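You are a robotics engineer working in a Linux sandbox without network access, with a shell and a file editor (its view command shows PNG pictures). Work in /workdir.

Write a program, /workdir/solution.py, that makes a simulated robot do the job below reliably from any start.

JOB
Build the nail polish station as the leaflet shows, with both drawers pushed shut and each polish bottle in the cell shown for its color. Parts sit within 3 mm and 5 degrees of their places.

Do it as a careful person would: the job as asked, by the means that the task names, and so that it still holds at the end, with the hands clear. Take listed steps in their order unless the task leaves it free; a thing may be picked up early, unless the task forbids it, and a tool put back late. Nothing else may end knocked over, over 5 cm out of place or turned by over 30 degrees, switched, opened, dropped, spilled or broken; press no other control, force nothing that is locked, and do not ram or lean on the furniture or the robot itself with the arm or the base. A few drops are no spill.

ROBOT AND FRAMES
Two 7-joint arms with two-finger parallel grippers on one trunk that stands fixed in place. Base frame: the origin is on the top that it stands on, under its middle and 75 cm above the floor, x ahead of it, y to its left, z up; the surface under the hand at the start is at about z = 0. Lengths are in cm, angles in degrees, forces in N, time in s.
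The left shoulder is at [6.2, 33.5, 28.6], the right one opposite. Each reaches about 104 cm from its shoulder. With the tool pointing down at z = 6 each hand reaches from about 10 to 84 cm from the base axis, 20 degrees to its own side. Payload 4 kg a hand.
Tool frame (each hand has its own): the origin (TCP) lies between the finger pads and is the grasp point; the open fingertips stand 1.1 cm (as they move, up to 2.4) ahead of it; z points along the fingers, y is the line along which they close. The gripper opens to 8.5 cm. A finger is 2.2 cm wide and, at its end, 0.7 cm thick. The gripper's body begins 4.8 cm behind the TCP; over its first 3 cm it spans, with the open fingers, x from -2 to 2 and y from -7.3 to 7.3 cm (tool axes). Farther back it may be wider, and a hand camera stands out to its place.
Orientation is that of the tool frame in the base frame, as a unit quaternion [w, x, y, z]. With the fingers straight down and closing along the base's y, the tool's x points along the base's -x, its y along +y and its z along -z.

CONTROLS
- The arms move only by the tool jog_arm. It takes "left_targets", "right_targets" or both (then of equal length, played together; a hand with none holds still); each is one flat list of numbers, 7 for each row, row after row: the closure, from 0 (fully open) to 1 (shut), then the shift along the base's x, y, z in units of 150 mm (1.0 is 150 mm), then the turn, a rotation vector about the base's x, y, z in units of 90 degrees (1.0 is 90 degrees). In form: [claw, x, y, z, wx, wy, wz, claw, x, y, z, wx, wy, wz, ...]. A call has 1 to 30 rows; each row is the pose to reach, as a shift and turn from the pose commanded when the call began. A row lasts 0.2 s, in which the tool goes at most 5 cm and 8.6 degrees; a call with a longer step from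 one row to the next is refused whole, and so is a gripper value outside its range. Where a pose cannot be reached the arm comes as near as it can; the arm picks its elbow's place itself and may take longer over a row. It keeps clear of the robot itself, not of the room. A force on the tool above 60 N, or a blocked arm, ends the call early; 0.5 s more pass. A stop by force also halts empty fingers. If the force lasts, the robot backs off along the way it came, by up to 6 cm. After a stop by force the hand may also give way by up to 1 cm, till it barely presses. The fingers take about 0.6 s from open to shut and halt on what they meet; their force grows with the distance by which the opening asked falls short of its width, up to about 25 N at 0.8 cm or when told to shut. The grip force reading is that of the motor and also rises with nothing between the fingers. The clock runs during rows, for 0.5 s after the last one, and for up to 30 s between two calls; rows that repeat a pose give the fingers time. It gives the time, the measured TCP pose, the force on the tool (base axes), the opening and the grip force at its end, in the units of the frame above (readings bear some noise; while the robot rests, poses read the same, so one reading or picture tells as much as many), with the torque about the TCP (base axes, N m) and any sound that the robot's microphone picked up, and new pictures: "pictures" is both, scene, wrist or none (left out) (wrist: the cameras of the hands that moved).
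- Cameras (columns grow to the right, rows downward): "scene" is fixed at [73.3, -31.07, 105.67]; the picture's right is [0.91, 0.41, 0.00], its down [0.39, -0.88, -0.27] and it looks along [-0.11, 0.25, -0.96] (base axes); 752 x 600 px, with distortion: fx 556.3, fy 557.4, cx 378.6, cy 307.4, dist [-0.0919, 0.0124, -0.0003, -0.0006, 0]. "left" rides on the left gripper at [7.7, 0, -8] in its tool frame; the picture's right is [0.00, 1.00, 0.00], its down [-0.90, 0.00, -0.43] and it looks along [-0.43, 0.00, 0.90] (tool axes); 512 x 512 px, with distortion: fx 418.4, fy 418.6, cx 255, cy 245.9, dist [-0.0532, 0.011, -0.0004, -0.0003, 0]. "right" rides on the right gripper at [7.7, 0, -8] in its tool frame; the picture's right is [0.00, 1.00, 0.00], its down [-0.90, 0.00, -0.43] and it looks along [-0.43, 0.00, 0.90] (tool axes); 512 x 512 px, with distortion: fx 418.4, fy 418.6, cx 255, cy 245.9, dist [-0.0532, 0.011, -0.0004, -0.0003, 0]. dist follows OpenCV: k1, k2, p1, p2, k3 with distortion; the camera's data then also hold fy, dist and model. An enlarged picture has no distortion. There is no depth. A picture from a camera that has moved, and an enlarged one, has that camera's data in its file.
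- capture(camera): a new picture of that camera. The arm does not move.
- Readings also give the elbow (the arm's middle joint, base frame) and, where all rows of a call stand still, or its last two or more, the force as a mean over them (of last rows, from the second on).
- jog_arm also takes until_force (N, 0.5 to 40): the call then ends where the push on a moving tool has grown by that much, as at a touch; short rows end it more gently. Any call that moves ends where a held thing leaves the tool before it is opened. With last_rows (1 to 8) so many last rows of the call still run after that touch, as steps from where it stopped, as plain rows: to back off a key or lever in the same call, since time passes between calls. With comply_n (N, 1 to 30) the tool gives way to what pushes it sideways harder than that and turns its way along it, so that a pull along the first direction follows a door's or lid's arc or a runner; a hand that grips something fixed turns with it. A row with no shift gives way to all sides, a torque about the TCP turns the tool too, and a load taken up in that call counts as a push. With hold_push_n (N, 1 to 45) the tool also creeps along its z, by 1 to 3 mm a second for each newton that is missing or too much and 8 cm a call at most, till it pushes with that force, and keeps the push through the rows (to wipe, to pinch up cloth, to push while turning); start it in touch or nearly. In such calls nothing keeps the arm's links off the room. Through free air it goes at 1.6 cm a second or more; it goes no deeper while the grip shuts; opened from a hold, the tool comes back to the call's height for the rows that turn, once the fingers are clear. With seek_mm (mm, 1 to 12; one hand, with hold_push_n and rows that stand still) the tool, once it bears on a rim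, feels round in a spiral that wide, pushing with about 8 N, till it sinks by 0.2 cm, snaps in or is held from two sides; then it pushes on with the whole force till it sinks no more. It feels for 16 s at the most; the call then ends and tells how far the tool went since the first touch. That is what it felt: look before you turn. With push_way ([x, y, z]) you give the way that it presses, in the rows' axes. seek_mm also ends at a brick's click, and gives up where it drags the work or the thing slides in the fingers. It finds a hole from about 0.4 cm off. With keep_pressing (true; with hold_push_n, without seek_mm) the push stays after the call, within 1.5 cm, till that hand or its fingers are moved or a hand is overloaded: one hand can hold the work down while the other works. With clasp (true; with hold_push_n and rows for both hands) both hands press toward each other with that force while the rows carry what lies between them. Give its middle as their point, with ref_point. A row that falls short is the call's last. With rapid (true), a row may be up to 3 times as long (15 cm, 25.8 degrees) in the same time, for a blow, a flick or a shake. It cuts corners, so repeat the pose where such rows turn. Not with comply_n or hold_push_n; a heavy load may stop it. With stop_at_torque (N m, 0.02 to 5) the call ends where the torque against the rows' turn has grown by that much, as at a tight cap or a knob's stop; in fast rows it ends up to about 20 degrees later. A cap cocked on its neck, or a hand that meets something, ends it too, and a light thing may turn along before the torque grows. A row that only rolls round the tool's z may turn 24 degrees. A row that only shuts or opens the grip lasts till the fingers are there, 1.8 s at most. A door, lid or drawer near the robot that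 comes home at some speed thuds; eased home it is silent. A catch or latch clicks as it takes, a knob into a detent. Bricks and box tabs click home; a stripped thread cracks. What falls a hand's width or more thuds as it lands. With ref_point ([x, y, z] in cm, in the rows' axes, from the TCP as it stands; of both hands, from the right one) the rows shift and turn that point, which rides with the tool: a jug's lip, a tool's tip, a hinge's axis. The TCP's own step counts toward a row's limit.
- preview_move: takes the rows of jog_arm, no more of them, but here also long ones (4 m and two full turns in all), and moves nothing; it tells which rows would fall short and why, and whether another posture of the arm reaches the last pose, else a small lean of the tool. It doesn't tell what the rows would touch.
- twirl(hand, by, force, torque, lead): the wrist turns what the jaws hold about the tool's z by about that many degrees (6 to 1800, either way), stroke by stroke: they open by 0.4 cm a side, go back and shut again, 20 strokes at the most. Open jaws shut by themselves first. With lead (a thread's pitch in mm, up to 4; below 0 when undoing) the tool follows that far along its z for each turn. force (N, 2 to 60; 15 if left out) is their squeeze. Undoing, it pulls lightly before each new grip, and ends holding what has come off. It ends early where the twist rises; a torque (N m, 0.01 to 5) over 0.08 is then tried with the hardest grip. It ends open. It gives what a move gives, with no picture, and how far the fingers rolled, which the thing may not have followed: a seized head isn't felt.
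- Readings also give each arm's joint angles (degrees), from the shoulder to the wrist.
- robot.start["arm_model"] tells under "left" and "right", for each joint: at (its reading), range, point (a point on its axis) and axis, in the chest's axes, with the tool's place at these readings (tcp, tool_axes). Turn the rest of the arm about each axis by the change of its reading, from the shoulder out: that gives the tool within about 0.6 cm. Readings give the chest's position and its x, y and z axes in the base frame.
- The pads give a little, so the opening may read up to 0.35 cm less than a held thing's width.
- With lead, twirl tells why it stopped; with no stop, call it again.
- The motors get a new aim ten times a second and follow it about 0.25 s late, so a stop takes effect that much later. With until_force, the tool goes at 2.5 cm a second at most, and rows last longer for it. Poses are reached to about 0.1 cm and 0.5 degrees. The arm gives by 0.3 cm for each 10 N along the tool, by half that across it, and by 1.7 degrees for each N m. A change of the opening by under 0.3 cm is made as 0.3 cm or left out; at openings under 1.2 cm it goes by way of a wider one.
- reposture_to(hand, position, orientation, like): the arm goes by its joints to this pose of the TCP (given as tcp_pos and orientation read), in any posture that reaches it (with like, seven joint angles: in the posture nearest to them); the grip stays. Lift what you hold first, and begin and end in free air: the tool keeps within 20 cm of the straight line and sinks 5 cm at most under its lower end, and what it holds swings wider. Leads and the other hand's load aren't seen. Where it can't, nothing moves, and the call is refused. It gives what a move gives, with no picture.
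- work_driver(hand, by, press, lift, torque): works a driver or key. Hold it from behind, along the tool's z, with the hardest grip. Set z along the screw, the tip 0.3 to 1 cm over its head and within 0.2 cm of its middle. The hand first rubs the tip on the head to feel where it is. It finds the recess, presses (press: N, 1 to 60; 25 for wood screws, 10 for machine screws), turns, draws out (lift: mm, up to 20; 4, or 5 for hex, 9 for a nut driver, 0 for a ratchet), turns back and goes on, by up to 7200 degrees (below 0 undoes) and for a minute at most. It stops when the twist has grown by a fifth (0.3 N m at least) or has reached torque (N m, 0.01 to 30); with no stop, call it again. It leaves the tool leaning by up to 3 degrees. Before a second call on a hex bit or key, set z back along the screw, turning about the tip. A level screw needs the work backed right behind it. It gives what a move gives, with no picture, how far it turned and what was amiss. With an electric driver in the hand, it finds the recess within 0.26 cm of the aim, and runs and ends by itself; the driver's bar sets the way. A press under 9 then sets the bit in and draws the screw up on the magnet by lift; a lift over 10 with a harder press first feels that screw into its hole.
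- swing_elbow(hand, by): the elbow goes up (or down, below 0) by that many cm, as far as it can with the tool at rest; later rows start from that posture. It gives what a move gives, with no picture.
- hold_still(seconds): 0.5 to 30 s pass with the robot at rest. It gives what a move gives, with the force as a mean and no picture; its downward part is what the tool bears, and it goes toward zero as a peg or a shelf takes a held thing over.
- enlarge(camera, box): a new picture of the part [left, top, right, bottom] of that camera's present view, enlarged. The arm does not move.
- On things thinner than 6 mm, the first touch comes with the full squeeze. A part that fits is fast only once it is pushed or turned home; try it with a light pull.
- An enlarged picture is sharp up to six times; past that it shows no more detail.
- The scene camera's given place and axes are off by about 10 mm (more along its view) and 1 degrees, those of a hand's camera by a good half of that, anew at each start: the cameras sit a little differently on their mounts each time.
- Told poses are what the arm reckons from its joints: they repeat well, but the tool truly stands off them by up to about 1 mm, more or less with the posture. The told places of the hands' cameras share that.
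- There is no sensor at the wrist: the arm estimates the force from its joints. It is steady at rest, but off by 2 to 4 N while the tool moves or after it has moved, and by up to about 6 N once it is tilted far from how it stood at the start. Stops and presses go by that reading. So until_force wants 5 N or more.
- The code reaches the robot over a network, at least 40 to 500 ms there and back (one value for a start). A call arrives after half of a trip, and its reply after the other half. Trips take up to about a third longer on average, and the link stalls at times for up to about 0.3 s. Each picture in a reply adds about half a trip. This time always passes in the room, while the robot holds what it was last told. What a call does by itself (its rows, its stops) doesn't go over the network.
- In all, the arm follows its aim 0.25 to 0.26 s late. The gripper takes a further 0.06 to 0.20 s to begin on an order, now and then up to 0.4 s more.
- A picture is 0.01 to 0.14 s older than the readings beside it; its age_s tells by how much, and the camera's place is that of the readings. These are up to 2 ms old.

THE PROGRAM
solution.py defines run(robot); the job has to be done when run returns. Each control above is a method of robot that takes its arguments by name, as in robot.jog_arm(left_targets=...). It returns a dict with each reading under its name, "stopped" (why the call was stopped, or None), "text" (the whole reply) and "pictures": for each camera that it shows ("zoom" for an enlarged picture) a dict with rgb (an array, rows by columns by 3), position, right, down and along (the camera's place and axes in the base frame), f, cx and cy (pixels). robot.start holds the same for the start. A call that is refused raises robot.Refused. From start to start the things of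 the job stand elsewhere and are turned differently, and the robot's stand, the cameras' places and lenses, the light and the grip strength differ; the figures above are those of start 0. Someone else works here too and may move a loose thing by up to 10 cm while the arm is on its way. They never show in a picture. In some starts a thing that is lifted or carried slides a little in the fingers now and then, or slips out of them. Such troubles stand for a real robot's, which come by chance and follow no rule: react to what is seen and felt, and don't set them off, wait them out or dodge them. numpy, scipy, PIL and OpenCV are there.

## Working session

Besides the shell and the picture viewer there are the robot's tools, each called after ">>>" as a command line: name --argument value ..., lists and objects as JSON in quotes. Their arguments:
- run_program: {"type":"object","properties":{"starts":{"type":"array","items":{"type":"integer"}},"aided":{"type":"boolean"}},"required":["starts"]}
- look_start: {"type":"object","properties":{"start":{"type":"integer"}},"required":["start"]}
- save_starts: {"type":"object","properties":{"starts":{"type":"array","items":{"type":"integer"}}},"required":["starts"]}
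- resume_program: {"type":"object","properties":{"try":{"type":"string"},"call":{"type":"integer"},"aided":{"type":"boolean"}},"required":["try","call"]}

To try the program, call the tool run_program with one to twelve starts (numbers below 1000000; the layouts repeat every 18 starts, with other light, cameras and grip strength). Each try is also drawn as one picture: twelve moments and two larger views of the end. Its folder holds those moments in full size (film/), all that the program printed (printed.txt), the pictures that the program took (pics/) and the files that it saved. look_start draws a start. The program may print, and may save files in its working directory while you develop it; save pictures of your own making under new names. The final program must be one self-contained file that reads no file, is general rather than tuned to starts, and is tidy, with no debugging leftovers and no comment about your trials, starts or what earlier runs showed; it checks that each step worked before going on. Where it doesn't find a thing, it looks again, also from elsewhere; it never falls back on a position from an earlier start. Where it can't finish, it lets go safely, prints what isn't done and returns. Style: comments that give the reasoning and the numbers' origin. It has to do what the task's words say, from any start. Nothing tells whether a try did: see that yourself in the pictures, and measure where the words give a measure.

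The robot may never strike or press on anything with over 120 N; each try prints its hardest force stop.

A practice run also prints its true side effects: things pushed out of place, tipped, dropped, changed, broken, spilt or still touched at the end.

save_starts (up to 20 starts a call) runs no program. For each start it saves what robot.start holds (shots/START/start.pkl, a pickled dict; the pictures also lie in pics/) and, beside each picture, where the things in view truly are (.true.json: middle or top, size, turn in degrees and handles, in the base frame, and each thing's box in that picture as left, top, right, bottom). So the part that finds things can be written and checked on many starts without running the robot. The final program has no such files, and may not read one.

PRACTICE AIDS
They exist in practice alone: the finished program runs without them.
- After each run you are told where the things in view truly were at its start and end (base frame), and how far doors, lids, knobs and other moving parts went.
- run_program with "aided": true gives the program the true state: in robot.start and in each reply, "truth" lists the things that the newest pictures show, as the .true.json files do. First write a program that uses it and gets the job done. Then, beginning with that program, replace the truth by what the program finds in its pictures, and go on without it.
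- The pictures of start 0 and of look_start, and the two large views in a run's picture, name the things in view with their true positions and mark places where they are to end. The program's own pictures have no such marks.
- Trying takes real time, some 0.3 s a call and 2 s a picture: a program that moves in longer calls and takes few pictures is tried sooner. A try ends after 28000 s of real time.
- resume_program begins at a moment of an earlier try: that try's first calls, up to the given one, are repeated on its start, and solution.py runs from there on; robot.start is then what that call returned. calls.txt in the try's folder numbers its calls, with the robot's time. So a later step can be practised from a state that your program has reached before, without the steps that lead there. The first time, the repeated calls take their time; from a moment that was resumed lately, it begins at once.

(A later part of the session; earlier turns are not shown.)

>>> run_program --starts '[86,2074,3074,3047,3016,3079,3037,3067,3042,3056,3050,3012]'

```text
start 86: the program ran to its end; ended at 1418 s after 708 calls; force stops 0; side effects: none; picture: runs/051_start86/film.png
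truly, at the start (base frame, cm): station base middle [54.8, -6.7, 0.9], turned 23.0 degrees; short panel middle [51.8, -43.0, 3.1], turned 90.0 degrees; short panel middle [51.8, -35.0, 3.1], turned 90.0 degrees; short panel middle [51.8, -27.0, 3.1], turned 90.0 degrees; long panel middle [43.5, -33.0, 3.1], turned 90.0 degrees; bamboo tray middle [31.1, 30.6, 2.8], turned -18.0 degrees; small drawer middle [50.2, 18.2, 2.7], turned 93.0 degrees; small drawer middle [49.5, 30.2, 2.7], turned 93.0 degrees; long divider middle [39.5, -33.0, 1.9], turned 90.0 degrees; short divider middle [51.8, -39.0, 1.9], turned 90.0 degrees; short divider middle [51.8, -31.0, 1.9], turned 90.0 degrees; short divider middle [51.8, -23.0, 1.9], turned 90.0 degrees; polish bottle middle [61.2, -30.0, 4.8], turned 90.0 degrees; polish bottle middle [59.1, 33.7, 4.4], turned 93.0 degrees; polish bottle middle [62.3, 21.2, 4.4], turned 127.0 degrees; polish bottle middle [61.2, -42.0, 4.8], turned 90.0 degrees
truly, at the end (base frame, cm): station base middle [52.7, -1.6, 0.9], turned 13.0 degrees; short panel middle [61.3, 0.5, 3.5], turned -167.0 degrees; short panel middle [44.1, -3.5, 3.5], turned -167.0 degrees; short panel middle [52.7, -1.5, 3.5], turned 13.0 degrees; bamboo tray middle [52.5, -0.9, 7.8], turned 13.0 degrees; small drawer middle [57.1, -1.1, 3.7], turned 13.0 degrees; small drawer middle [48.5, -3.1, 3.7], turned 13.0 degrees; long divider middle [52.8, -1.9, 8.3], turned -167.0 degrees; short divider middle [56.9, -1.0, 8.3], turned -167.0 degrees; short divider middle [52.8, -1.9, 8.3], turned -167.0 degrees; short divider middle [48.6, -2.8, 8.3], turned -167.0 degrees; polish bottle middle [47.1, -5.3, 10.4], turned 88.0 degrees; polish bottle middle [51.2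, -4.4, 10.4], turned 106.0 degrees; polish bottle middle [55.3, -3.5, 10.4], turned 111.0 degrees; polish bottle middle [59.4, -2.5, 10.4], turned 103.0 degrees; polish bottle middle [46.1, -1.3, 10.4], turned 90.0 degrees
the purple bottle: no grip on the purple bottle suits both where it is and where it goes
DONE real 2284 cpu 276

start 2074: the program ran to its end; ended at 1639 s after 818 calls; force stops 0; side effects: none; picture: runs/051_start2074/film.png
truly, at the start (base frame, cm): station base middle [48.8, -5.1, 0.9], turned 25.0 degrees; short panel middle [81.2, -29.1, 3.1], turned 135.0 degrees; short panel middle [75.5, -23.5, 3.1], turned 135.0 degrees; short panel middle [69.9, -17.8, 3.1], turned 135.0 degrees; long panel middle [68.2, -27.9, 3.1], turned 135.0 degrees; bamboo tray middle [14.7, 7.8, 2.8], turned -47.0 degrees; small drawer middle [35.3, 11.8, 2.7], turned -101.0 degrees; small drawer middle [24.4, 27.9, 2.5], turned -142.0 degrees; long divider middle [65.4, -30.8, 1.9], turned 135.0 degrees; short divider middle [78.3, -26.3, 1.9], turned 135.0 degrees; short divider middle [72.7, -20.6, 1.9], turned 135.0 degrees; short divider middle [67.0, -15.0, 1.9], turned 135.0 degrees; polish bottle middle [76.7, -9.8, 4.8], turned -130.0 degrees; polish bottle middle [32.2, 32.6, 4.4], turned -41.0 degrees; polish bottle middle [45.4, 23.9, 4.4], turned -152.0 degrees; polish bottle middle [83.7, -34.2, 3.6], turned 99.0 degrees
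truly, at the end (base frame, cm): station base middle [48.6, -0.6, 0.9], turned 42.0 degrees; short panel middle [55.2, 5.3, 3.5], turned -138.0 degrees; short panel middle [41.9, -6.3, 3.5], turned -139.0 degrees; short panel middle [48.5, -0.5, 3.5], turned -139.0 degrees; bamboo tray middle [48.3, -0.1, 7.8], turned 41.0 degrees; small drawer middle [45.6, -3.9, 3.7], turned 41.0 degrees; small drawer middle [52.2, 2.0, 3.7], turned 41.0 degrees; long divider middle [49.0, -0.8, 8.3], turned -139.0 degrees; short divider middle [52.2, 2.0, 8.3], turned -139.0 degrees; short divider middle [49.0, -0.8, 8.3], turned -139.0 degrees; short divider middle [45.7, -3.6, 8.3], turned -139.0 degrees; polish bottle middle [45.7, -6.6, 10.4], turned -164.0 degrees; polish bottle middle [48.8, -3.7, 10.4], turned 14.0 degrees; polish bottle middle [51.9, -1.0, 10.4], turned -155.0 degrees; polish bottle middle [55.1, 1.8, 10.4], turned 20.0 degrees; polish bottle middle [42.7, -3.3, 10.4], turned -171.0 degrees
room for the drawers: the base met something as it was dragged
the second drawer: no grip on the drawer suits both where it is and where it goes
the second drawer: the fingers met something on the way to the drawer
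the second drawer: no grip on the drawer suits both where it is and where it goes
the second drawer: the fingers met something on the way to the drawer
the second drawer: no grip on the drawer suits both where it is and where it goes
the second drawer: the fingers met something on the way to the drawer
the second drawer: no grip on the drawer suits both where it is and where it goes
the blue bottle: no grip on the blue bottle suits both where it is and where it goes
DONE real 2540 cpu 326

start 3074: the program ran to its end; ended at 1629 s after 752 calls; force stops 0; side effects: none; picture: runs/051_start3074/film.png
truly, at the start (base frame, cm): station base middle [54.8, -6.7, 0.9], turned 23.0 degrees; short panel middle [51.8, -43.0, 3.1], turned 90.0 degrees; short panel middle [51.8, -35.0, 3.1], turned 90.0 degrees; short panel middle [51.8, -27.0, 3.1], turned 90.0 degrees; long panel middle [43.5, -33.0, 3.1], turned 90.0 degrees; bamboo tray middle [31.1, 30.6, 2.8], turned -18.0 degrees; small drawer middle [50.2, 18.2, 2.7], turned 93.0 degrees; small drawer middle [49.5, 30.2, 2.7], turned 93.0 degrees; long divider middle [39.5, -33.0, 1.9], turned 90.0 degrees; short divider middle [51.8, -39.0, 1.9], turned 90.0 degrees; short divider middle [51.8, -31.0, 1.9], turned 90.0 degrees; short divider middle [51.8, -23.0, 1.9], turned 90.0 degrees; polish bottle middle [61.2, -30.0, 4.8], turned 90.0 degrees; polish bottle middle [59.1, 33.7, 4.4], turned 93.0 degrees; polish bottle middle [62.3, 21.2, 4.4], turned 127.0 degrees; polish bottle middle [61.2, -42.0, 4.8], turned 90.0 degrees
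truly, at the end (base frame, cm): station base middle [52.9, -2.3, 0.9], turned 14.0 degrees; short panel middle [61.4, 0.0, 3.5], turned -166.0 degrees; short panel middle [44.3, -4.4, 3.5], turned -166.0 degrees; short panel middle [52.9, -2.2, 3.5], turned 14.0 degrees; bamboo tray middle [52.8, -1.6, 7.8], turned 14.0 degrees; small drawer middle [57.2, -1.7, 3.7], turned 14.0 degrees; small drawer middle [48.7, -3.8, 3.7], turned 14.0 degrees; long divider middle [53.0, -2.6, 8.3], turned -166.0 degrees; short divider middle [57.2, -1.6, 8.3], turned -166.0 degrees; short divider middle [53.0, -2.6, 8.3], turned -166.0 degrees; short divider middle [48.9, -3.7, 8.3], turned -166.0 degrees; polish bottle middle [47.4, -6.2, 10.4], turned 104.0 degrees; polish bottle middle [51.5, -5.1, 10.4], turned 3.0 degrees; polish bottle middle [55.6, -4.1, 10.4], turned 127.0 degrees; polish bottle middle [59.7, -3.1, 10.4], turned 104.0 degrees; polish bottle middle [46.4, -2.2, 10.4], turned 33.0 degrees
the purple bottle: no grip on the purple bottle suits both where it is and where it goes
the purple bottle: no grip on the purple bottle suits both where it is and where it goes
DONE real 2516 cpu 305

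start 3047: the program ran to its end; ended at 1229 s after 691 calls; force stops 0; side effects: none; picture: runs/051_start3047/film.png
truly, at the start (base frame, cm): station base middle [47.6, -3.5, 0.9], turned 91.0 degrees; short panel middle [51.8, -43.0, 3.1], turned 90.0 degrees; short panel middle [51.8, -35.0, 3.1], turned 90.0 degrees; short panel middle [51.8, -27.0, 3.1], turned 90.0 degrees; long panel middle [43.5, -33.0, 3.1], turned 90.0 degrees; bamboo tray middle [35.7, 32.4, 2.8], turned -102.0 degrees; small drawer middle [51.7, 17.0, 2.7], turned 90.0 degrees; small drawer middle [51.7, 29.0, 2.7], turned 90.0 degrees; long divider middle [39.5, -33.0, 1.9], turned 90.0 degrees; short divider middle [51.8, -39.0, 1.9], turned 90.0 degrees; short divider middle [51.8, -31.0, 1.9], turned 90.0 degrees; short divider middle [51.8, -23.0, 1.9], turned 90.0 degrees; polish bottle middle [61.2, -30.0, 4.8], turned 90.0 degrees; polish bottle middle [64.2, 32.6, 4.4], turned 94.0 degrees; polish bottle middle [59.0, 39.1, 3.6], turned 140.0 degrees; polish bottle middle [61.2, -42.0, 4.8], turned 90.0 degrees
truly, at the end (base frame, cm): station base middle [47.4, -3.5, 0.9], turned 91.0 degrees; short panel middle [47.1, 5.3, 3.5], turned 91.0 degrees; short panel middle [47.5, -12.3, 3.5], turned 91.0 degrees; short panel middle [47.3, -3.5, 3.5], turned 91.0 degrees; long panel middle [41.9, -3.6, 3.5], turned 91.0 degrees; bamboo tray middle [46.9, -3.4, 7.8], turned 91.0 degrees; small drawer middle [47.8, 0.9, 3.7], turned 91.0 degrees; small drawer middle [48.0, -7.8, 3.7], turned 91.0 degrees; long divider middle [47.9, -3.4, 8.3], turned 91.0 degrees; short divider middle [47.8, 0.9, 8.3], turned 91.0 degrees; short divider middle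 [47.9, -3.4, 8.3], turned 91.0 degrees; short divider middle [48.0, -7.6, 8.3], turned 91.0 degrees; polish bottle middle [50.1, -9.7, 10.4], turned 91.0 degrees; polish bottle middle [50.0, -5.4, 10.4], turned 51.0 degrees; polish bottle middle [49.9, -1.2, 10.4], turned 55.0 degrees; polish bottle middle [49.8, 3.1, 10.4], turned 136.0 degrees
the second drawer: no grip on the drawer suits both where it is and where it goes
DONE real 2084 cpu 249

start 3016: the program ran to its end; ended at 1265 s after 704 calls; force stops 0; side effects: none; picture: runs/051_start3016/film.png
truly, at the start (base frame, cm): station base middle [53.8, -3.7, 0.9], turned 150.0 degrees; short panel middle [81.2, -29.1, 3.1], turned 135.0 degrees; short panel middle [75.5, -23.5, 3.1], turned 135.0 degrees; short panel middle [69.9, -17.8, 3.1], turned 135.0 degrees; long panel middle [68.2, -27.9, 3.1], turned 135.0 degrees; bamboo tray middle [19.4, 5.6, 2.8], turned -131.0 degrees; small drawer middle [44.9, 21.5, 2.7], turned 143.0 degrees; small drawer middle [30.3, 21.8, 2.7], turned 135.0 degrees; long divider middle [65.4, -30.8, 1.9], turned 135.0 degrees; short divider middle [78.3, -26.3, 1.9], turned 135.0 degrees; short divider middle [72.7, -20.6, 1.9], turned 135.0 degrees; short divider middle [67.0, -15.0, 1.9], turned 135.0 degrees; polish bottle middle [78.6, -13.3, 4.8], turned 135.0 degrees; polish bottle middle [16.4, 27.1, 1.7], turned -135.0 degrees; polish bottle middle [28.7, 33.8, 3.6], turned 99.0 degrees; polish bottle middle [87.1, -21.8, 4.8], turned 135.0 degrees
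truly, at the end (base frame, cm): station base middle [53.8, -3.8, 0.9], turned 150.0 degrees; short panel middle [46.1, 0.5, 3.5], turned 150.0 degrees; short panel middle [61.4, -8.2, 3.5], turned 150.0 degrees; short panel middle [53.8, -3.9, 3.5], turned 150.0 degrees; bamboo tray middle [53.6, -4.4, 7.8], turned 150.0 degrees; small drawer middle [57.8, -5.5, 3.7], turned 150.0 degrees; small drawer middle [50.2, -1.2, 3.7], turned 150.0 degrees; long divider middle [54.1, -3.5, 8.3], turned 150.0 degrees; short divider middle [50.4, -1.4, 8.3], turned 150.0 degrees; short divider middle [54.1, -3.5, 8.3], turned 150.0 degrees; short divider middle [57.8, -5.6, 8.3], turned 150.0 degrees; polish bottle middle [60.6, -4.9, 10.4], turned 165.0 degrees; polish bottle middle [57.0, -2.7, 10.4], turned 116.0 degrees; polish bottle middle [53.3, -0.6, 10.4], turned 9.0 degrees; polish bottle middle [49.7, 1.5, 10.4], turned 60.0 degrees; polish bottle middle [58.5, -8.5, 10.4], turned 30.0 degrees
the second drawer: no grip on the drawer suits both where it is and where it goes
the orange bottle: no grip on the orange bottle suits both where it is and where it goes
DONE real 2123 cpu 274

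start 3079: the program ran to its end; ended at 1329 s after 715 calls; force stops 0; side effects: none; picture: runs/051_start3079/film.png
truly, at the start (base frame, cm): station base middle [48.9, -4.7, 0.9], turned 70.0 degrees; short panel middle [81.2, -29.1, 3.1], turned 135.0 degrees; short panel middle [75.5, -23.5, 3.1], turned 135.0 degrees; short panel middle [69.9, -17.8, 3.1], turned 135.0 degrees; long panel middle [68.2, -27.9, 3.1], turned 135.0 degrees; bamboo tray middle [24.7, 8.1, 2.8], turned 137.0 degrees; small drawer middle [38.4, 13.9, 2.7], turned 137.0 degrees; small drawer middle [29.6, 22.1, 2.7], turned 137.0 degrees; long divider middle [65.4, -30.8, 1.9], turned 135.0 degrees; short divider middle [78.3, -26.3, 1.9], turned 135.0 degrees; short divider middle [72.7, -20.6, 1.9], turned 135.0 degrees; short divider middle [67.0, -15.0, 1.9], turned 135.0 degrees; polish bottle middle [78.6, -13.3, 4.8], turned 135.0 degrees; polish bottle middle [36.4, 32.6, 4.4], turned -125.0 degrees; polish bottle middle [46.2, 20.0, 4.4], turned -32.0 degrees; polish bottle middle [81.4, -35.0, 3.6], turned 139.0 degrees
truly, at the end (base frame, cm): station base middle [47.6, -4.2, 0.9], turned 70.0 degrees; short panel middle [50.6, 4.2, 3.5], turned -110.0 degrees; short panel middle [44.4, -12.4, 3.5], turned 70.0 degrees; short panel middle [47.5, -4.1, 3.5], turned 70.0 degrees; bamboo tray middle [47.1, -3.9, 7.8], turned 69.0 degrees; small drawer middle [46.5, -8.5, 3.7], turned 70.0 degrees; small drawer middle [49.6, -0.2, 3.7], turned 70.0 degrees; long divider middle [48.0, -4.2, 8.3], turned 69.0 degrees; short divider middle [49.5, -0.2, 8.3], turned -111.0 degrees; short divider middle [48.0, -4.2, 8.3], turned -111.0 degrees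; short divider middle [46.5, -8.2, 8.3], turned 69.0 degrees; polish bottle middle [47.8, -10.8, 10.4], turned 112.0 degrees; polish bottle middle [49.3, -6.9, 10.4], turned -176.0 degrees; polish bottle middle [50.7, -3.0, 10.4], turned -69.0 degrees; polish bottle middle [52.3, 1.0, 10.4], turned 58.0 degrees; polish bottle middle [43.8, -9.5, 10.4], turned 133.0 degrees
the teal bottle: no grip on the teal bottle suits both where it is and where it goes
the purple bottle: no grip on the purple bottle suits both where it is and where it goes
DONE real 2309 cpu 294

start 3037: the program ran to its end; ended at 1433 s after 704 calls; force stops 0; side effects: none; picture: runs/051_start3037/film.png
truly, at the start (base frame, cm): station base middle [46.0, -5.4, 0.9], turned -24.0 degrees; short panel middle [51.8, -43.0, 3.1], turned 90.0 degrees; short panel middle [51.8, -35.0, 3.1], turned 90.0 degrees; short panel middle [51.8, -27.0, 3.1], turned 90.0 degrees; long panel middle [43.5, -33.0, 3.1], turned 90.0 degrees; bamboo tray middle [32.0, 29.3, 2.8], turned -177.0 degrees; small drawer middle [51.7, 17.0, 2.7], turned 90.0 degrees; small drawer middle [49.3, 33.5, 2.7], turned -92.0 degrees; long divider middle [39.5, -33.0, 1.9], turned 90.0 degrees; short divider middle [51.8, -39.0, 1.9], turned 90.0 degrees; short divider middle [51.8, -31.0, 1.9], turned 90.0 degrees; short divider middle [51.8, -23.0, 1.9], turned 90.0 degrees; polish bottle middle [61.2, -30.0, 4.8], turned 90.0 degrees; polish bottle middle [61.9, 40.6, 1.7], turned 1.0 degrees; polish bottle middle [63.1, 17.4, 4.4], turned 147.0 degrees; polish bottle middle [51.3, -52.5, 1.7], turned -1.0 degrees
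truly, at the end (base frame, cm): station base middle [54.0, -1.4, 0.9], turned -25.0 degrees; short panel middle [62.0, -4.9, 3.5], turned 155.0 degrees; short panel middle [46.0, 2.4, 3.5], turned 155.0 degrees; long panel middle [56.3, 3.7, 3.5], turned 155.0 degrees; bamboo tray middle [54.3, -0.7, 7.8], turned -24.0 degrees; small drawer middle [49.7, 0.1, 3.7], turned -25.0 degrees; small drawer middle [57.7, -3.6, 3.7], turned -25.0 degrees; long divider middle [53.8, -1.6, 8.3], turned 156.0 degrees; short divider middle [57.7, -3.3, 8.3], turned 155.0 degrees; short divider middle [53.8, -1.6, 8.3], turned 155.0 degrees; short divider middle [50.0, 0.2, 8.3], turned 155.0 degrees; polish bottle middle [47.2, -0.9, 10.4], turned 51.0 degrees; polish bottle middle [51.1, -2.7, 10.4], turned -96.0 degrees; polish bottle middle [54.8, -4.4, 10.4], turned 152.0 degrees; polish bottle middle [58.7, -6.1, 10.4], turned -117.0 degrees; polish bottle middle [48.9, 2.9, 10.4], turned 89.0 degrees
the mirror: the right arm was stopped: stopped in row 5 (right hand): the held thing left the tool; the commanded pose is now the measured one
DONE real 2291 cpu 264

start 3067: the program ran to its end; ended at 244 s after 89 calls; force stops 0; side effects: none; picture: runs/051_start3067/film.png
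truly, at the start (base frame, cm): station base middle [57.8, -0.5, 0.9], turned -152.0 degrees; short panel middle [81.2, -29.1, 3.1], turned 135.0 degrees; short panel middle [75.5, -23.5, 3.1], turned 135.0 degrees; short panel middle [69.9, -17.8, 3.1], turned 135.0 degrees; long panel middle [68.2, -27.9, 3.1], turned 135.0 degrees; bamboo tray middle [24.9, 7.9, 2.8], turned 135.0 degrees; small drawer middle [38.7, 13.2, 2.7], turned 135.0 degrees; small drawer middle [26.5, 25.6, 2.7], turned 132.0 degrees; long divider middle [65.4, -30.8, 1.9], turned 135.0 degrees; short divider middle [78.3, -26.3, 1.9], turned 135.0 degrees; short divider middle [72.7, -20.6, 1.9], turned 135.0 degrees; short divider middle [67.0, -15.0, 1.9], turned 135.0 degrees; polish bottle middle [78.6, -13.3, 4.8], turned 135.0 degrees; polish bottle middle [27.8, 37.8, 1.7], turned 51.0 degrees; polish bottle middle [43.5, 22.3, 4.4], turned 135.0 degrees; polish bottle middle [88.8, -28.6, 3.6], turned -168.0 degrees
truly, at the end (base frame, cm): station base middle [57.8, -0.5, 0.9], turned -152.0 degrees; short panel middle [81.2, -29.1, 3.1], turned 135.0 degrees; short panel middle [75.5, -23.5, 3.1], turned 135.0 degrees; short panel middle [69.9, -17.8, 3.1], turned 135.0 degrees; long panel middle [68.2, -27.9, 3.1], turned 135.0 degrees; bamboo tray middle [24.9, 7.9, 2.8], turned 135.0 degrees; small drawer middle [38.7, 13.2, 2.7], turned 135.0 degrees; small drawer middle [26.5, 25.6, 2.7], turned 132.0 degrees; long divider middle [65.4, -30.8, 1.9], turned 135.0 degrees; short divider middle [78.3, -26.3, 1.9], turned 135.0 degrees; short divider middle [72.7, -20.6, 1.9], turned 135.0 degrees; short divider middle [67.0, -15.0, 1.9], turned 135.0 degrees; polish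 bottle middle [78.6, -13.3, 4.8], turned 135.0 degrees; polish bottle middle [27.8, 37.8, 1.7], turned 51.0 degrees; polish bottle middle [43.5, 22.3, 4.4], turned 135.0 degrees; polish bottle middle [88.8, -28.6, 3.6], turned -168.0 degrees
finding the parts: the rack with the flat parts is not to be seen
finding the parts: the rack with the flat parts is not to be seen
finding the parts: the rack with the flat parts is not to be seen
Not done: finding the parts
FAILED finding the parts real 326 cpu 52

start 3042: the program ran to its end; ended at 1403 s after 751 calls; force stops 0; side effects: none; picture: runs/051_start3042/film.png
truly, at the start (base frame, cm): station base middle [51.5, -2.4, 0.9], turned -82.0 degrees; short panel middle [51.8, -43.0, 3.1], turned 90.0 degrees; short panel middle [51.8, -35.0, 3.1], turned 90.0 degrees; short panel middle [51.8, -27.0, 3.1], turned 90.0 degrees; long panel middle [43.5, -33.0, 3.1], turned 90.0 degrees; bamboo tray middle [38.2, 23.0, 2.8], turned 90.0 degrees; small drawer middle [51.7, 17.0, 2.7], turned 90.0 degrees; small drawer middle [53.0, 36.7, 2.6], turned 6.0 degrees; long divider middle [39.5, -33.0, 1.9], turned 90.0 degrees; short divider middle [51.8, -39.0, 1.9], turned 90.0 degrees; short divider middle [51.8, -31.0, 1.9], turned 90.0 degrees; short divider middle [51.8, -23.0, 1.9], turned 90.0 degrees; polish bottle middle [61.1, -27.3, 4.8], turned -125.0 degrees; polish bottle middle [61.5, 32.0, 4.4], turned 90.0 degrees; polish bottle middle [61.5, 20.0, 4.4], turned 90.0 degrees; polish bottle middle [52.8, -49.7, 3.6], turned -80.0 degrees
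truly, at the end (base frame, cm): station base middle [51.5, -2.4, 0.9], turned -82.0 degrees; short panel middle [50.4, 6.4, 3.5], turned 98.0 degrees; long panel middle [57.0, -1.6, 3.5], turned 98.0 degrees; bamboo tray middle [52.2, -2.1, 7.8], turned -82.0 degrees; small drawer middle [51.7, -6.7, 3.7], turned -82.0 degrees; small drawer middle [50.4, 1.9, 3.7], turned -82.0 degrees; long divider middle [51.3, -2.3, 8.3], turned 98.0 degrees; short divider middle [51.9, -6.5, 8.3], turned 98.0 degrees; short divider middle [51.3, -2.2, 8.3], turned 98.0 degrees; short divider middle [50.7, 2.0, 8.3], turned 98.0 degrees; polish bottle middle [48.3, 3.8, 10.4], turned -71.0 degrees; polish bottle middle [48.9, -0.5, 10.4], turned 63.0 degrees; polish bottle middle [49.5, -4.7, 10.4], turned 83.0 degrees; polish bottle middle [50.0, -8.8, 10.4], turned -46.0 degrees; polish bottle middle [52.4, 4.3, 10.4], turned 83.0 degrees; polish bottle middle [53.0, 0.1, 10.4], turned -99.0 degrees
the right panel: the right arm was stopped: stopped in row 5 (right hand): the held thing left the tool; the commanded pose is now the measured one
the blue bottle: no grip on the blue bottle suits both where it is and where it goes
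the orange bottle: the left arm was stopped: stopped in row 6 (left hand): the held thing left the tool; the commanded pose is now the measured one
the orange bottle: the left arm was stopped: stopped in row 5 (left hand): the held thing left the tool; the commanded pose is now the measured one
DONE real 2281 cpu 281

start 3056: the program ran to its end; ended at 1704 s after 735 calls; force stops 0; side effects: none; picture: runs/051_start3056/film.png
truly, at the start (base frame, cm): station base middle [54.8, -6.7, 0.9], turned 23.0 degrees; short panel middle [51.8, -43.0, 3.1], turned 90.0 degrees; short panel middle [51.8, -35.0, 3.1], turned 90.0 degrees; short panel middle [51.8, -27.0, 3.1], turned 90.0 degrees; long panel middle [43.5, -33.0, 3.1], turned 90.0 degrees; bamboo tray middle [31.1, 30.6, 2.8], turned -18.0 degrees; small drawer middle [50.2, 18.2, 2.7], turned 93.0 degrees; small drawer middle [49.5, 30.2, 2.7], turned 93.0 degrees; long divider middle [39.5, -33.0, 1.9], turned 90.0 degrees; short divider middle [51.8, -39.0, 1.9], turned 90.0 degrees; short divider middle [51.8, -31.0, 1.9], turned 90.0 degrees; short divider middle [51.8, -23.0, 1.9], turned 90.0 degrees; polish bottle middle [61.2, -30.0, 4.8], turned 90.0 degrees; polish bottle middle [59.1, 33.7, 4.4], turned 93.0 degrees; polish bottle middle [62.3, 21.2, 4.4], turned 127.0 degrees; polish bottle middle [61.2, -42.0, 4.8], turned 90.0 degrees
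truly, at the end (base frame, cm): station base middle [52.7, -1.6, 0.9], turned 13.0 degrees; bamboo tray middle [52.7, -1.0, 7.8], turned 14.0 degrees; small drawer middle [57.1, -1.1, 3.7], turned 13.0 degrees; small drawer middle [48.5, -3.1, 3.7], turned 14.0 degrees; long divider middle [53.0, -2.0, 8.3], turned -166.0 degrees; short divider middle [57.1, -1.0, 8.3], turned -166.0 degrees; short divider middle [53.0, -2.0, 8.3], turned -166.0 degrees; short divider middle [48.8, -3.0, 8.3], turned -166.0 degrees; polish bottle middle [47.3, -5.6, 10.4], turned 149.0 degrees; polish bottle middle [51.5, -4.5, 10.4], turned 32.0 degrees; polish bottle middle [55.5, -3.6, 10.4], turned 111.0 degrees; polish bottle middle [59.6, -2.5, 10.4], turned 89.0 degrees; polish bottle middle [46.4, -1.5, 10.4], turned 92.0 degrees; polish bottle middle [50.4, -0.4, 10.4], turned -151.0 degrees; polish bottle middle [54.5, 0.6, 10.4], turned -3.0 degrees; polish bottle middle [58.6, 1.5, 10.4], turned 111.0 degrees
the left divider: the right arm was stopped: stopped in row 5 (right hand): the held thing left the tool; the commanded pose is now the measured one
DONE real 2548 cpu 264

start 3050: the program ran to its end; ended at 1248 s after 675 calls; force stops 0; side effects: none; picture: runs/051_start3050/film.png
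truly, at the start (base frame, cm): station base middle [47.3, -4.5, 0.9], turned -37.0 degrees; short panel middle [51.8, -43.0, 3.1], turned 90.0 degrees; short panel middle [51.8, -35.0, 3.1], turned 90.0 degrees; short panel middle [51.8, -27.0, 3.1], turned 90.0 degrees; long panel middle [43.5, -33.0, 3.1], turned 90.0 degrees; bamboo tray middle [36.3, 30.6, 2.8], turned -90.0 degrees; small drawer middle [51.4, 16.6, 2.7], turned 89.0 degrees; small drawer middle [51.5, 28.6, 2.7], turned 89.0 degrees; long divider middle [39.5, -33.0, 1.9], turned 90.0 degrees; short divider middle [51.8, -39.0, 1.9], turned 90.0 degrees; short divider middle [51.8, -31.0, 1.9], turned 90.0 degrees; short divider middle [51.8, -23.0, 1.9], turned 90.0 degrees; polish bottle middle [61.2, -30.0, 4.8], turned 90.0 degrees; polish bottle middle [61.4, 31.4, 4.4], turned 89.0 degrees; polish bottle middle [49.6, 39.4, 3.6], turned -178.0 degrees; polish bottle middle [48.9, -52.5, 1.7], turned -180.0 degrees
truly, at the end (base frame, cm): station base middle [47.3, -4.5, 0.9], turned -37.0 degrees; bamboo tray middle [47.8, -4.0, 7.8], turned -37.0 degrees; small drawer middle [50.6, -7.5, 3.7], turned -37.0 degrees; small drawer middle [43.5, -2.3, 3.7], turned -37.0 degrees; long divider middle [47.2, -4.8, 8.3], turned 143.0 degrees; short divider middle [50.6, -7.4, 8.3], turned 143.0 degrees; short divider middle [47.2, -4.9, 8.3], turned 143.0 degrees; short divider middle [43.8, -2.3, 8.3], turned 143.0 degrees; polish bottle middle [40.9, -2.7, 10.4], turned 158.0 degrees; polish bottle middle [44.3, -5.3, 10.4], turned 22.0 degrees; polish bottle middle [47.6, -7.8, 10.4], turned 145.0 degrees; polish bottle middle [51.1, -10.3, 10.4], turned 72.0 degrees; polish bottle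 middle [43.4, 0.6, 10.4], turned 37.0 degrees; polish bottle middle [46.8, -1.9, 10.4], turned -117.0 degrees; polish bottle middle [50.2, -4.5, 10.4], turned 105.0 degrees; polish bottle middle [53.6, -7.0, 10.4], turned -125.0 degrees
DONE real 2081 cpu 241

start 3012: the program ran to its end; ended at 1345 s after 734 calls; force stops 0; side effects: none; picture: runs/051_start3012/film.png
truly, at the start (base frame, cm): station base middle [46.6, -1.2, 0.9], turned 35.0 degrees; short panel middle [74.1, -22.1, 3.1], turned 135.0 degrees; short panel middle [68.4, -16.4, 3.1], turned 135.0 degrees; short panel middle [62.8, -10.7, 3.1], turned 135.0 degrees; long panel middle [61.2, -20.9, 3.1], turned 135.0 degrees; bamboo tray middle [17.8, 15.0, 2.8], turned 135.0 degrees; small drawer middle [31.6, 20.3, 2.7], turned 135.0 degrees; small drawer middle [25.0, 30.5, 2.7], turned 126.0 degrees; long divider middle [58.3, -23.7, 1.9], turned 135.0 degrees; short divider middle [71.3, -19.2, 1.9], turned 135.0 degrees; short divider middle [65.6, -13.6, 1.9], turned 135.0 degrees; short divider middle [60.0, -7.9, 1.9], turned 135.0 degrees; polish bottle middle [71.6, -6.2, 4.8], turned 135.0 degrees; polish bottle middle [15.2, 32.7, 3.6], turned -27.0 degrees; polish bottle middle [39.7, 29.3, 4.4], turned 91.0 degrees; polish bottle middle [87.8, -21.4, 1.7], turned 43.0 degrees
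truly, at the end (base frame, cm): station base middle [43.2, 4.0, 0.9], turned 43.0 degrees; short panel middle [49.6, 10.2, 3.5], turned -137.0 degrees; bamboo tray middle [42.8, 4.6, 7.8], turned 43.0 degrees; small drawer middle [40.3, 0.7, 3.7], turned 43.0 degrees; small drawer middle [46.6, 6.7, 3.7], turned 43.0 degrees; long divider middle [43.4, 3.8, 8.3], turned -137.0 degrees; short divider middle [46.5, 6.8, 8.3], turned -137.0 degrees; short divider middle [43.4, 3.9, 8.3], turned -137.0 degrees; short divider middle [40.4, 0.9, 8.3], turned -137.0 degrees; polish bottle middle [40.3, -2.0, 10.4], turned 178.0 degrees; polish bottle middle [43.3, 0.9, 10.4], turned -18.0 degrees; polish bottle middle [46.5, 3.7, 10.4], turned 29.0 degrees; polish bottle middle [49.5, 6.6, 10.4], turned -143.0 degrees; polish bottle middle [37.4, 1.1, 10.4], turned 111.0 degrees; polish bottle middle [40.6, 4.0, 10.4], turned 121.0 degrees; polish bottle middle [43.5, 6.8, 10.4], turned -125.0 degrees
the second drawer: the right arm was stopped: stopped in row 6 (right hand): the held thing left the tool; the commanded pose is now the measured one
the green bottle: no grip on the green bottle suits both where it is and where it goes
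DONE real 2244 cpu 280
```

```bash
cd /workdir; grep " rack " runs/051_start3067/trace.txt | cut -c1-150; grep -n "" runs/051_start2074/trace.txt | cut -d: -f2- | sed -n '/CK  the first drawer/,/CK  the second drawer/p' | grep -v " confirm \| bottle " | cut -c1-170 | head -70; grep -n "drag" runs/051_start2074/trace.txt | cut -c1-200
```

```text
12 c30 t88 rack rack [0.37 0.42 0.52 0.28 0.26 0.3 0.12 0.12]
13 c31 t88 trouble  the rack with the flat parts is not to be seen
26 c59 t165 rack rack [0.37 0.39 0.5 0.28 0.28 0.3 0.13 0.11]
27 c60 t165 trouble  the rack with the flat parts is not to be seen
40 c88 t241 rack rack [0.38 0.39 0.52 0.3 0.11 0.1 0.29 0.31]
41 c89 t241 trouble  the rack with the flat parts is not to be seen
252 c288 t601 CK  the first drawer
253 c289 t601 trouble  no grip on the drawer suits both where it is and where it goes
254 c289 t601 CK  trouble
255 c289 t601 plan drawer right [3.8 -2.4 3.86 120.95 120.95 -12.71] 1.12
256 c295 t624 settle drawer 1.0 312
257 c295 t624 front drawer -0.01 -0.35
258 c295 t624 approach drawer 0.32 0.27
259 c297 t626 settle drawer 0.08 186
260 c301 t638 settle drawer 0.18 344
261 c303 t638 settle drawer 0.94 331
262 c303 t638 front drawer -0.35 0.0
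263 c303 t638 plan drawer left [-3.8 -3.88 3.71 -114.04 114.04 24.24] 3.27
264 c307 t648 settle drawer 0.94 336
265 c307 t648 front drawer 0.53 0.0
266 c307 t648 approach drawer 0.64 0.24
267 c309 t651 settle drawer 0.93 248
268 c309 t651 front drawer 0.55 0.0
269 c309 t651 approach drawer 0.66 0.6
270 c312 t654 trouble  the fingers met something on the way to the drawer
271 c312 t654 CK  trouble
272 c315 t660 settle base 0.95 1142
273 c316 t660 trouble  no grip on the drawer suits both where it is and where it goes
274 c316 t660 CK  trouble
275 c316 t660 plan drawer left [-3.18 -4.8 3.71 0 156 0] 3.23
276 c320 t667 settle drawer 0.97 301
277 c320 t667 front drawer 0.63 -0.03
278 c320 t667 approach drawer 0.1 0.46
279 c322 t669 settle drawer 0.96 167
280 c322 t669 front drawer 0.26 0.0
281 c322 t669 approach drawer 0.11 0.24
282 c325 t672 trouble  the fingers met something on the way to the drawer
283 c325 t672 CK  trouble
284 c328 t677 settle base 0.95 1141
285 c329 t677 trouble  no grip on the drawer suits both where it is and where it goes
286 c329 t677 CK  trouble
287 c329 t677 plan drawer left [-3.8 -3.88 3.71 -114.04 -114.04 -24.24] 3.41
288 c333 t688 settle drawer 0.98 336
289 c333 t688 front drawer 0.45 -0.2
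290 c333 t688 approach drawer 0.13 0.21
291 c335 t690 settle drawer 0.96 216
292 c335 t690 front drawer 0.08 -0.2
293 c335 t690 approach drawer 0.18 0.75
294 c338 t693 trouble  the fingers met something on the way to the drawer
295 c338 t693 CK  trouble
296 c341 t702 settle base 0.95 1139
297 c342 t702 trouble  no grip on the drawer suits both where it is and where it goes
298 c342 t702 CK  trouble
299 c342 t702 plan drawer left [1.22 -4.8 3.71 0 156 0] 3.9
300 c346 t709 settle drawer 0.97 311
301 c346 t709 front drawer 0.64 -0.01
302 c346 t709 approach drawer 0.1 0.69
303 c348 t711 settle drawer 0.97 205
304 c348 t711 front drawer 0.64 0.0
305 c348 t711 approach drawer 0.1 0.67
306 c350 t715 grip drawer 0.41 0.4
307 c359 t731 measure drawer [0.08 -0.02 -0.07 0.43 -0.03 -0.06] [-0.07 0.17 0.07 -0.22 -0.07 0.02]
309 c360 t733 CK  over drawer
310 c363 t735 measure drawer [0.08 -0.02 -0.11 0.51 -0.11 -0.08] [-0 0 -0 -0.02 -0.02 0.03]
312 c364 t738 lower drawer 0.0 0.17 [0.1 -1 -1]
313 c367 t741 settle drawer 0.96 281
314 c367 t741 front drawer 0.27 0.0
315 c367 t741 plan drawer right [3.8 -2.9 3.92 -127.28 127.28 0] 0.5
316 c372 t753 settle drawer 0.96 256
317 c372 t753 front drawer 0.57 0.0
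318 c372 t753 approach drawer 0.3 0.35
319 c374 t755 settle drawer 0.95 202
320 c374 t755 front drawer 0.57 0.0
321 c374 t755 approach drawer 0.31 0.42
322 c376 t759 grip drawer 0.41 0.4
323 c384 t777 reconcile base 0.92 0.92 [0 -0 0 -0.02 -0 0]
98:98 c83 t190 drag short panel 14.21
103:103 c93 t215 dragged short panel [-5.99 3.95 0 -0 -0 20] [0.5 5.8 0.4] stopped in row 14 (right hand): the force on the tool changed by as much as was asked; the commanded pose now lies on the row
107:107 c98 t219 trouble  the base met something as it was dragged
110:110 c104 t234 drag short panel 2.0
115:115 c117 t260 dragged short panel [0 -2 0 0 0 0] [7 4 1.9] None
```

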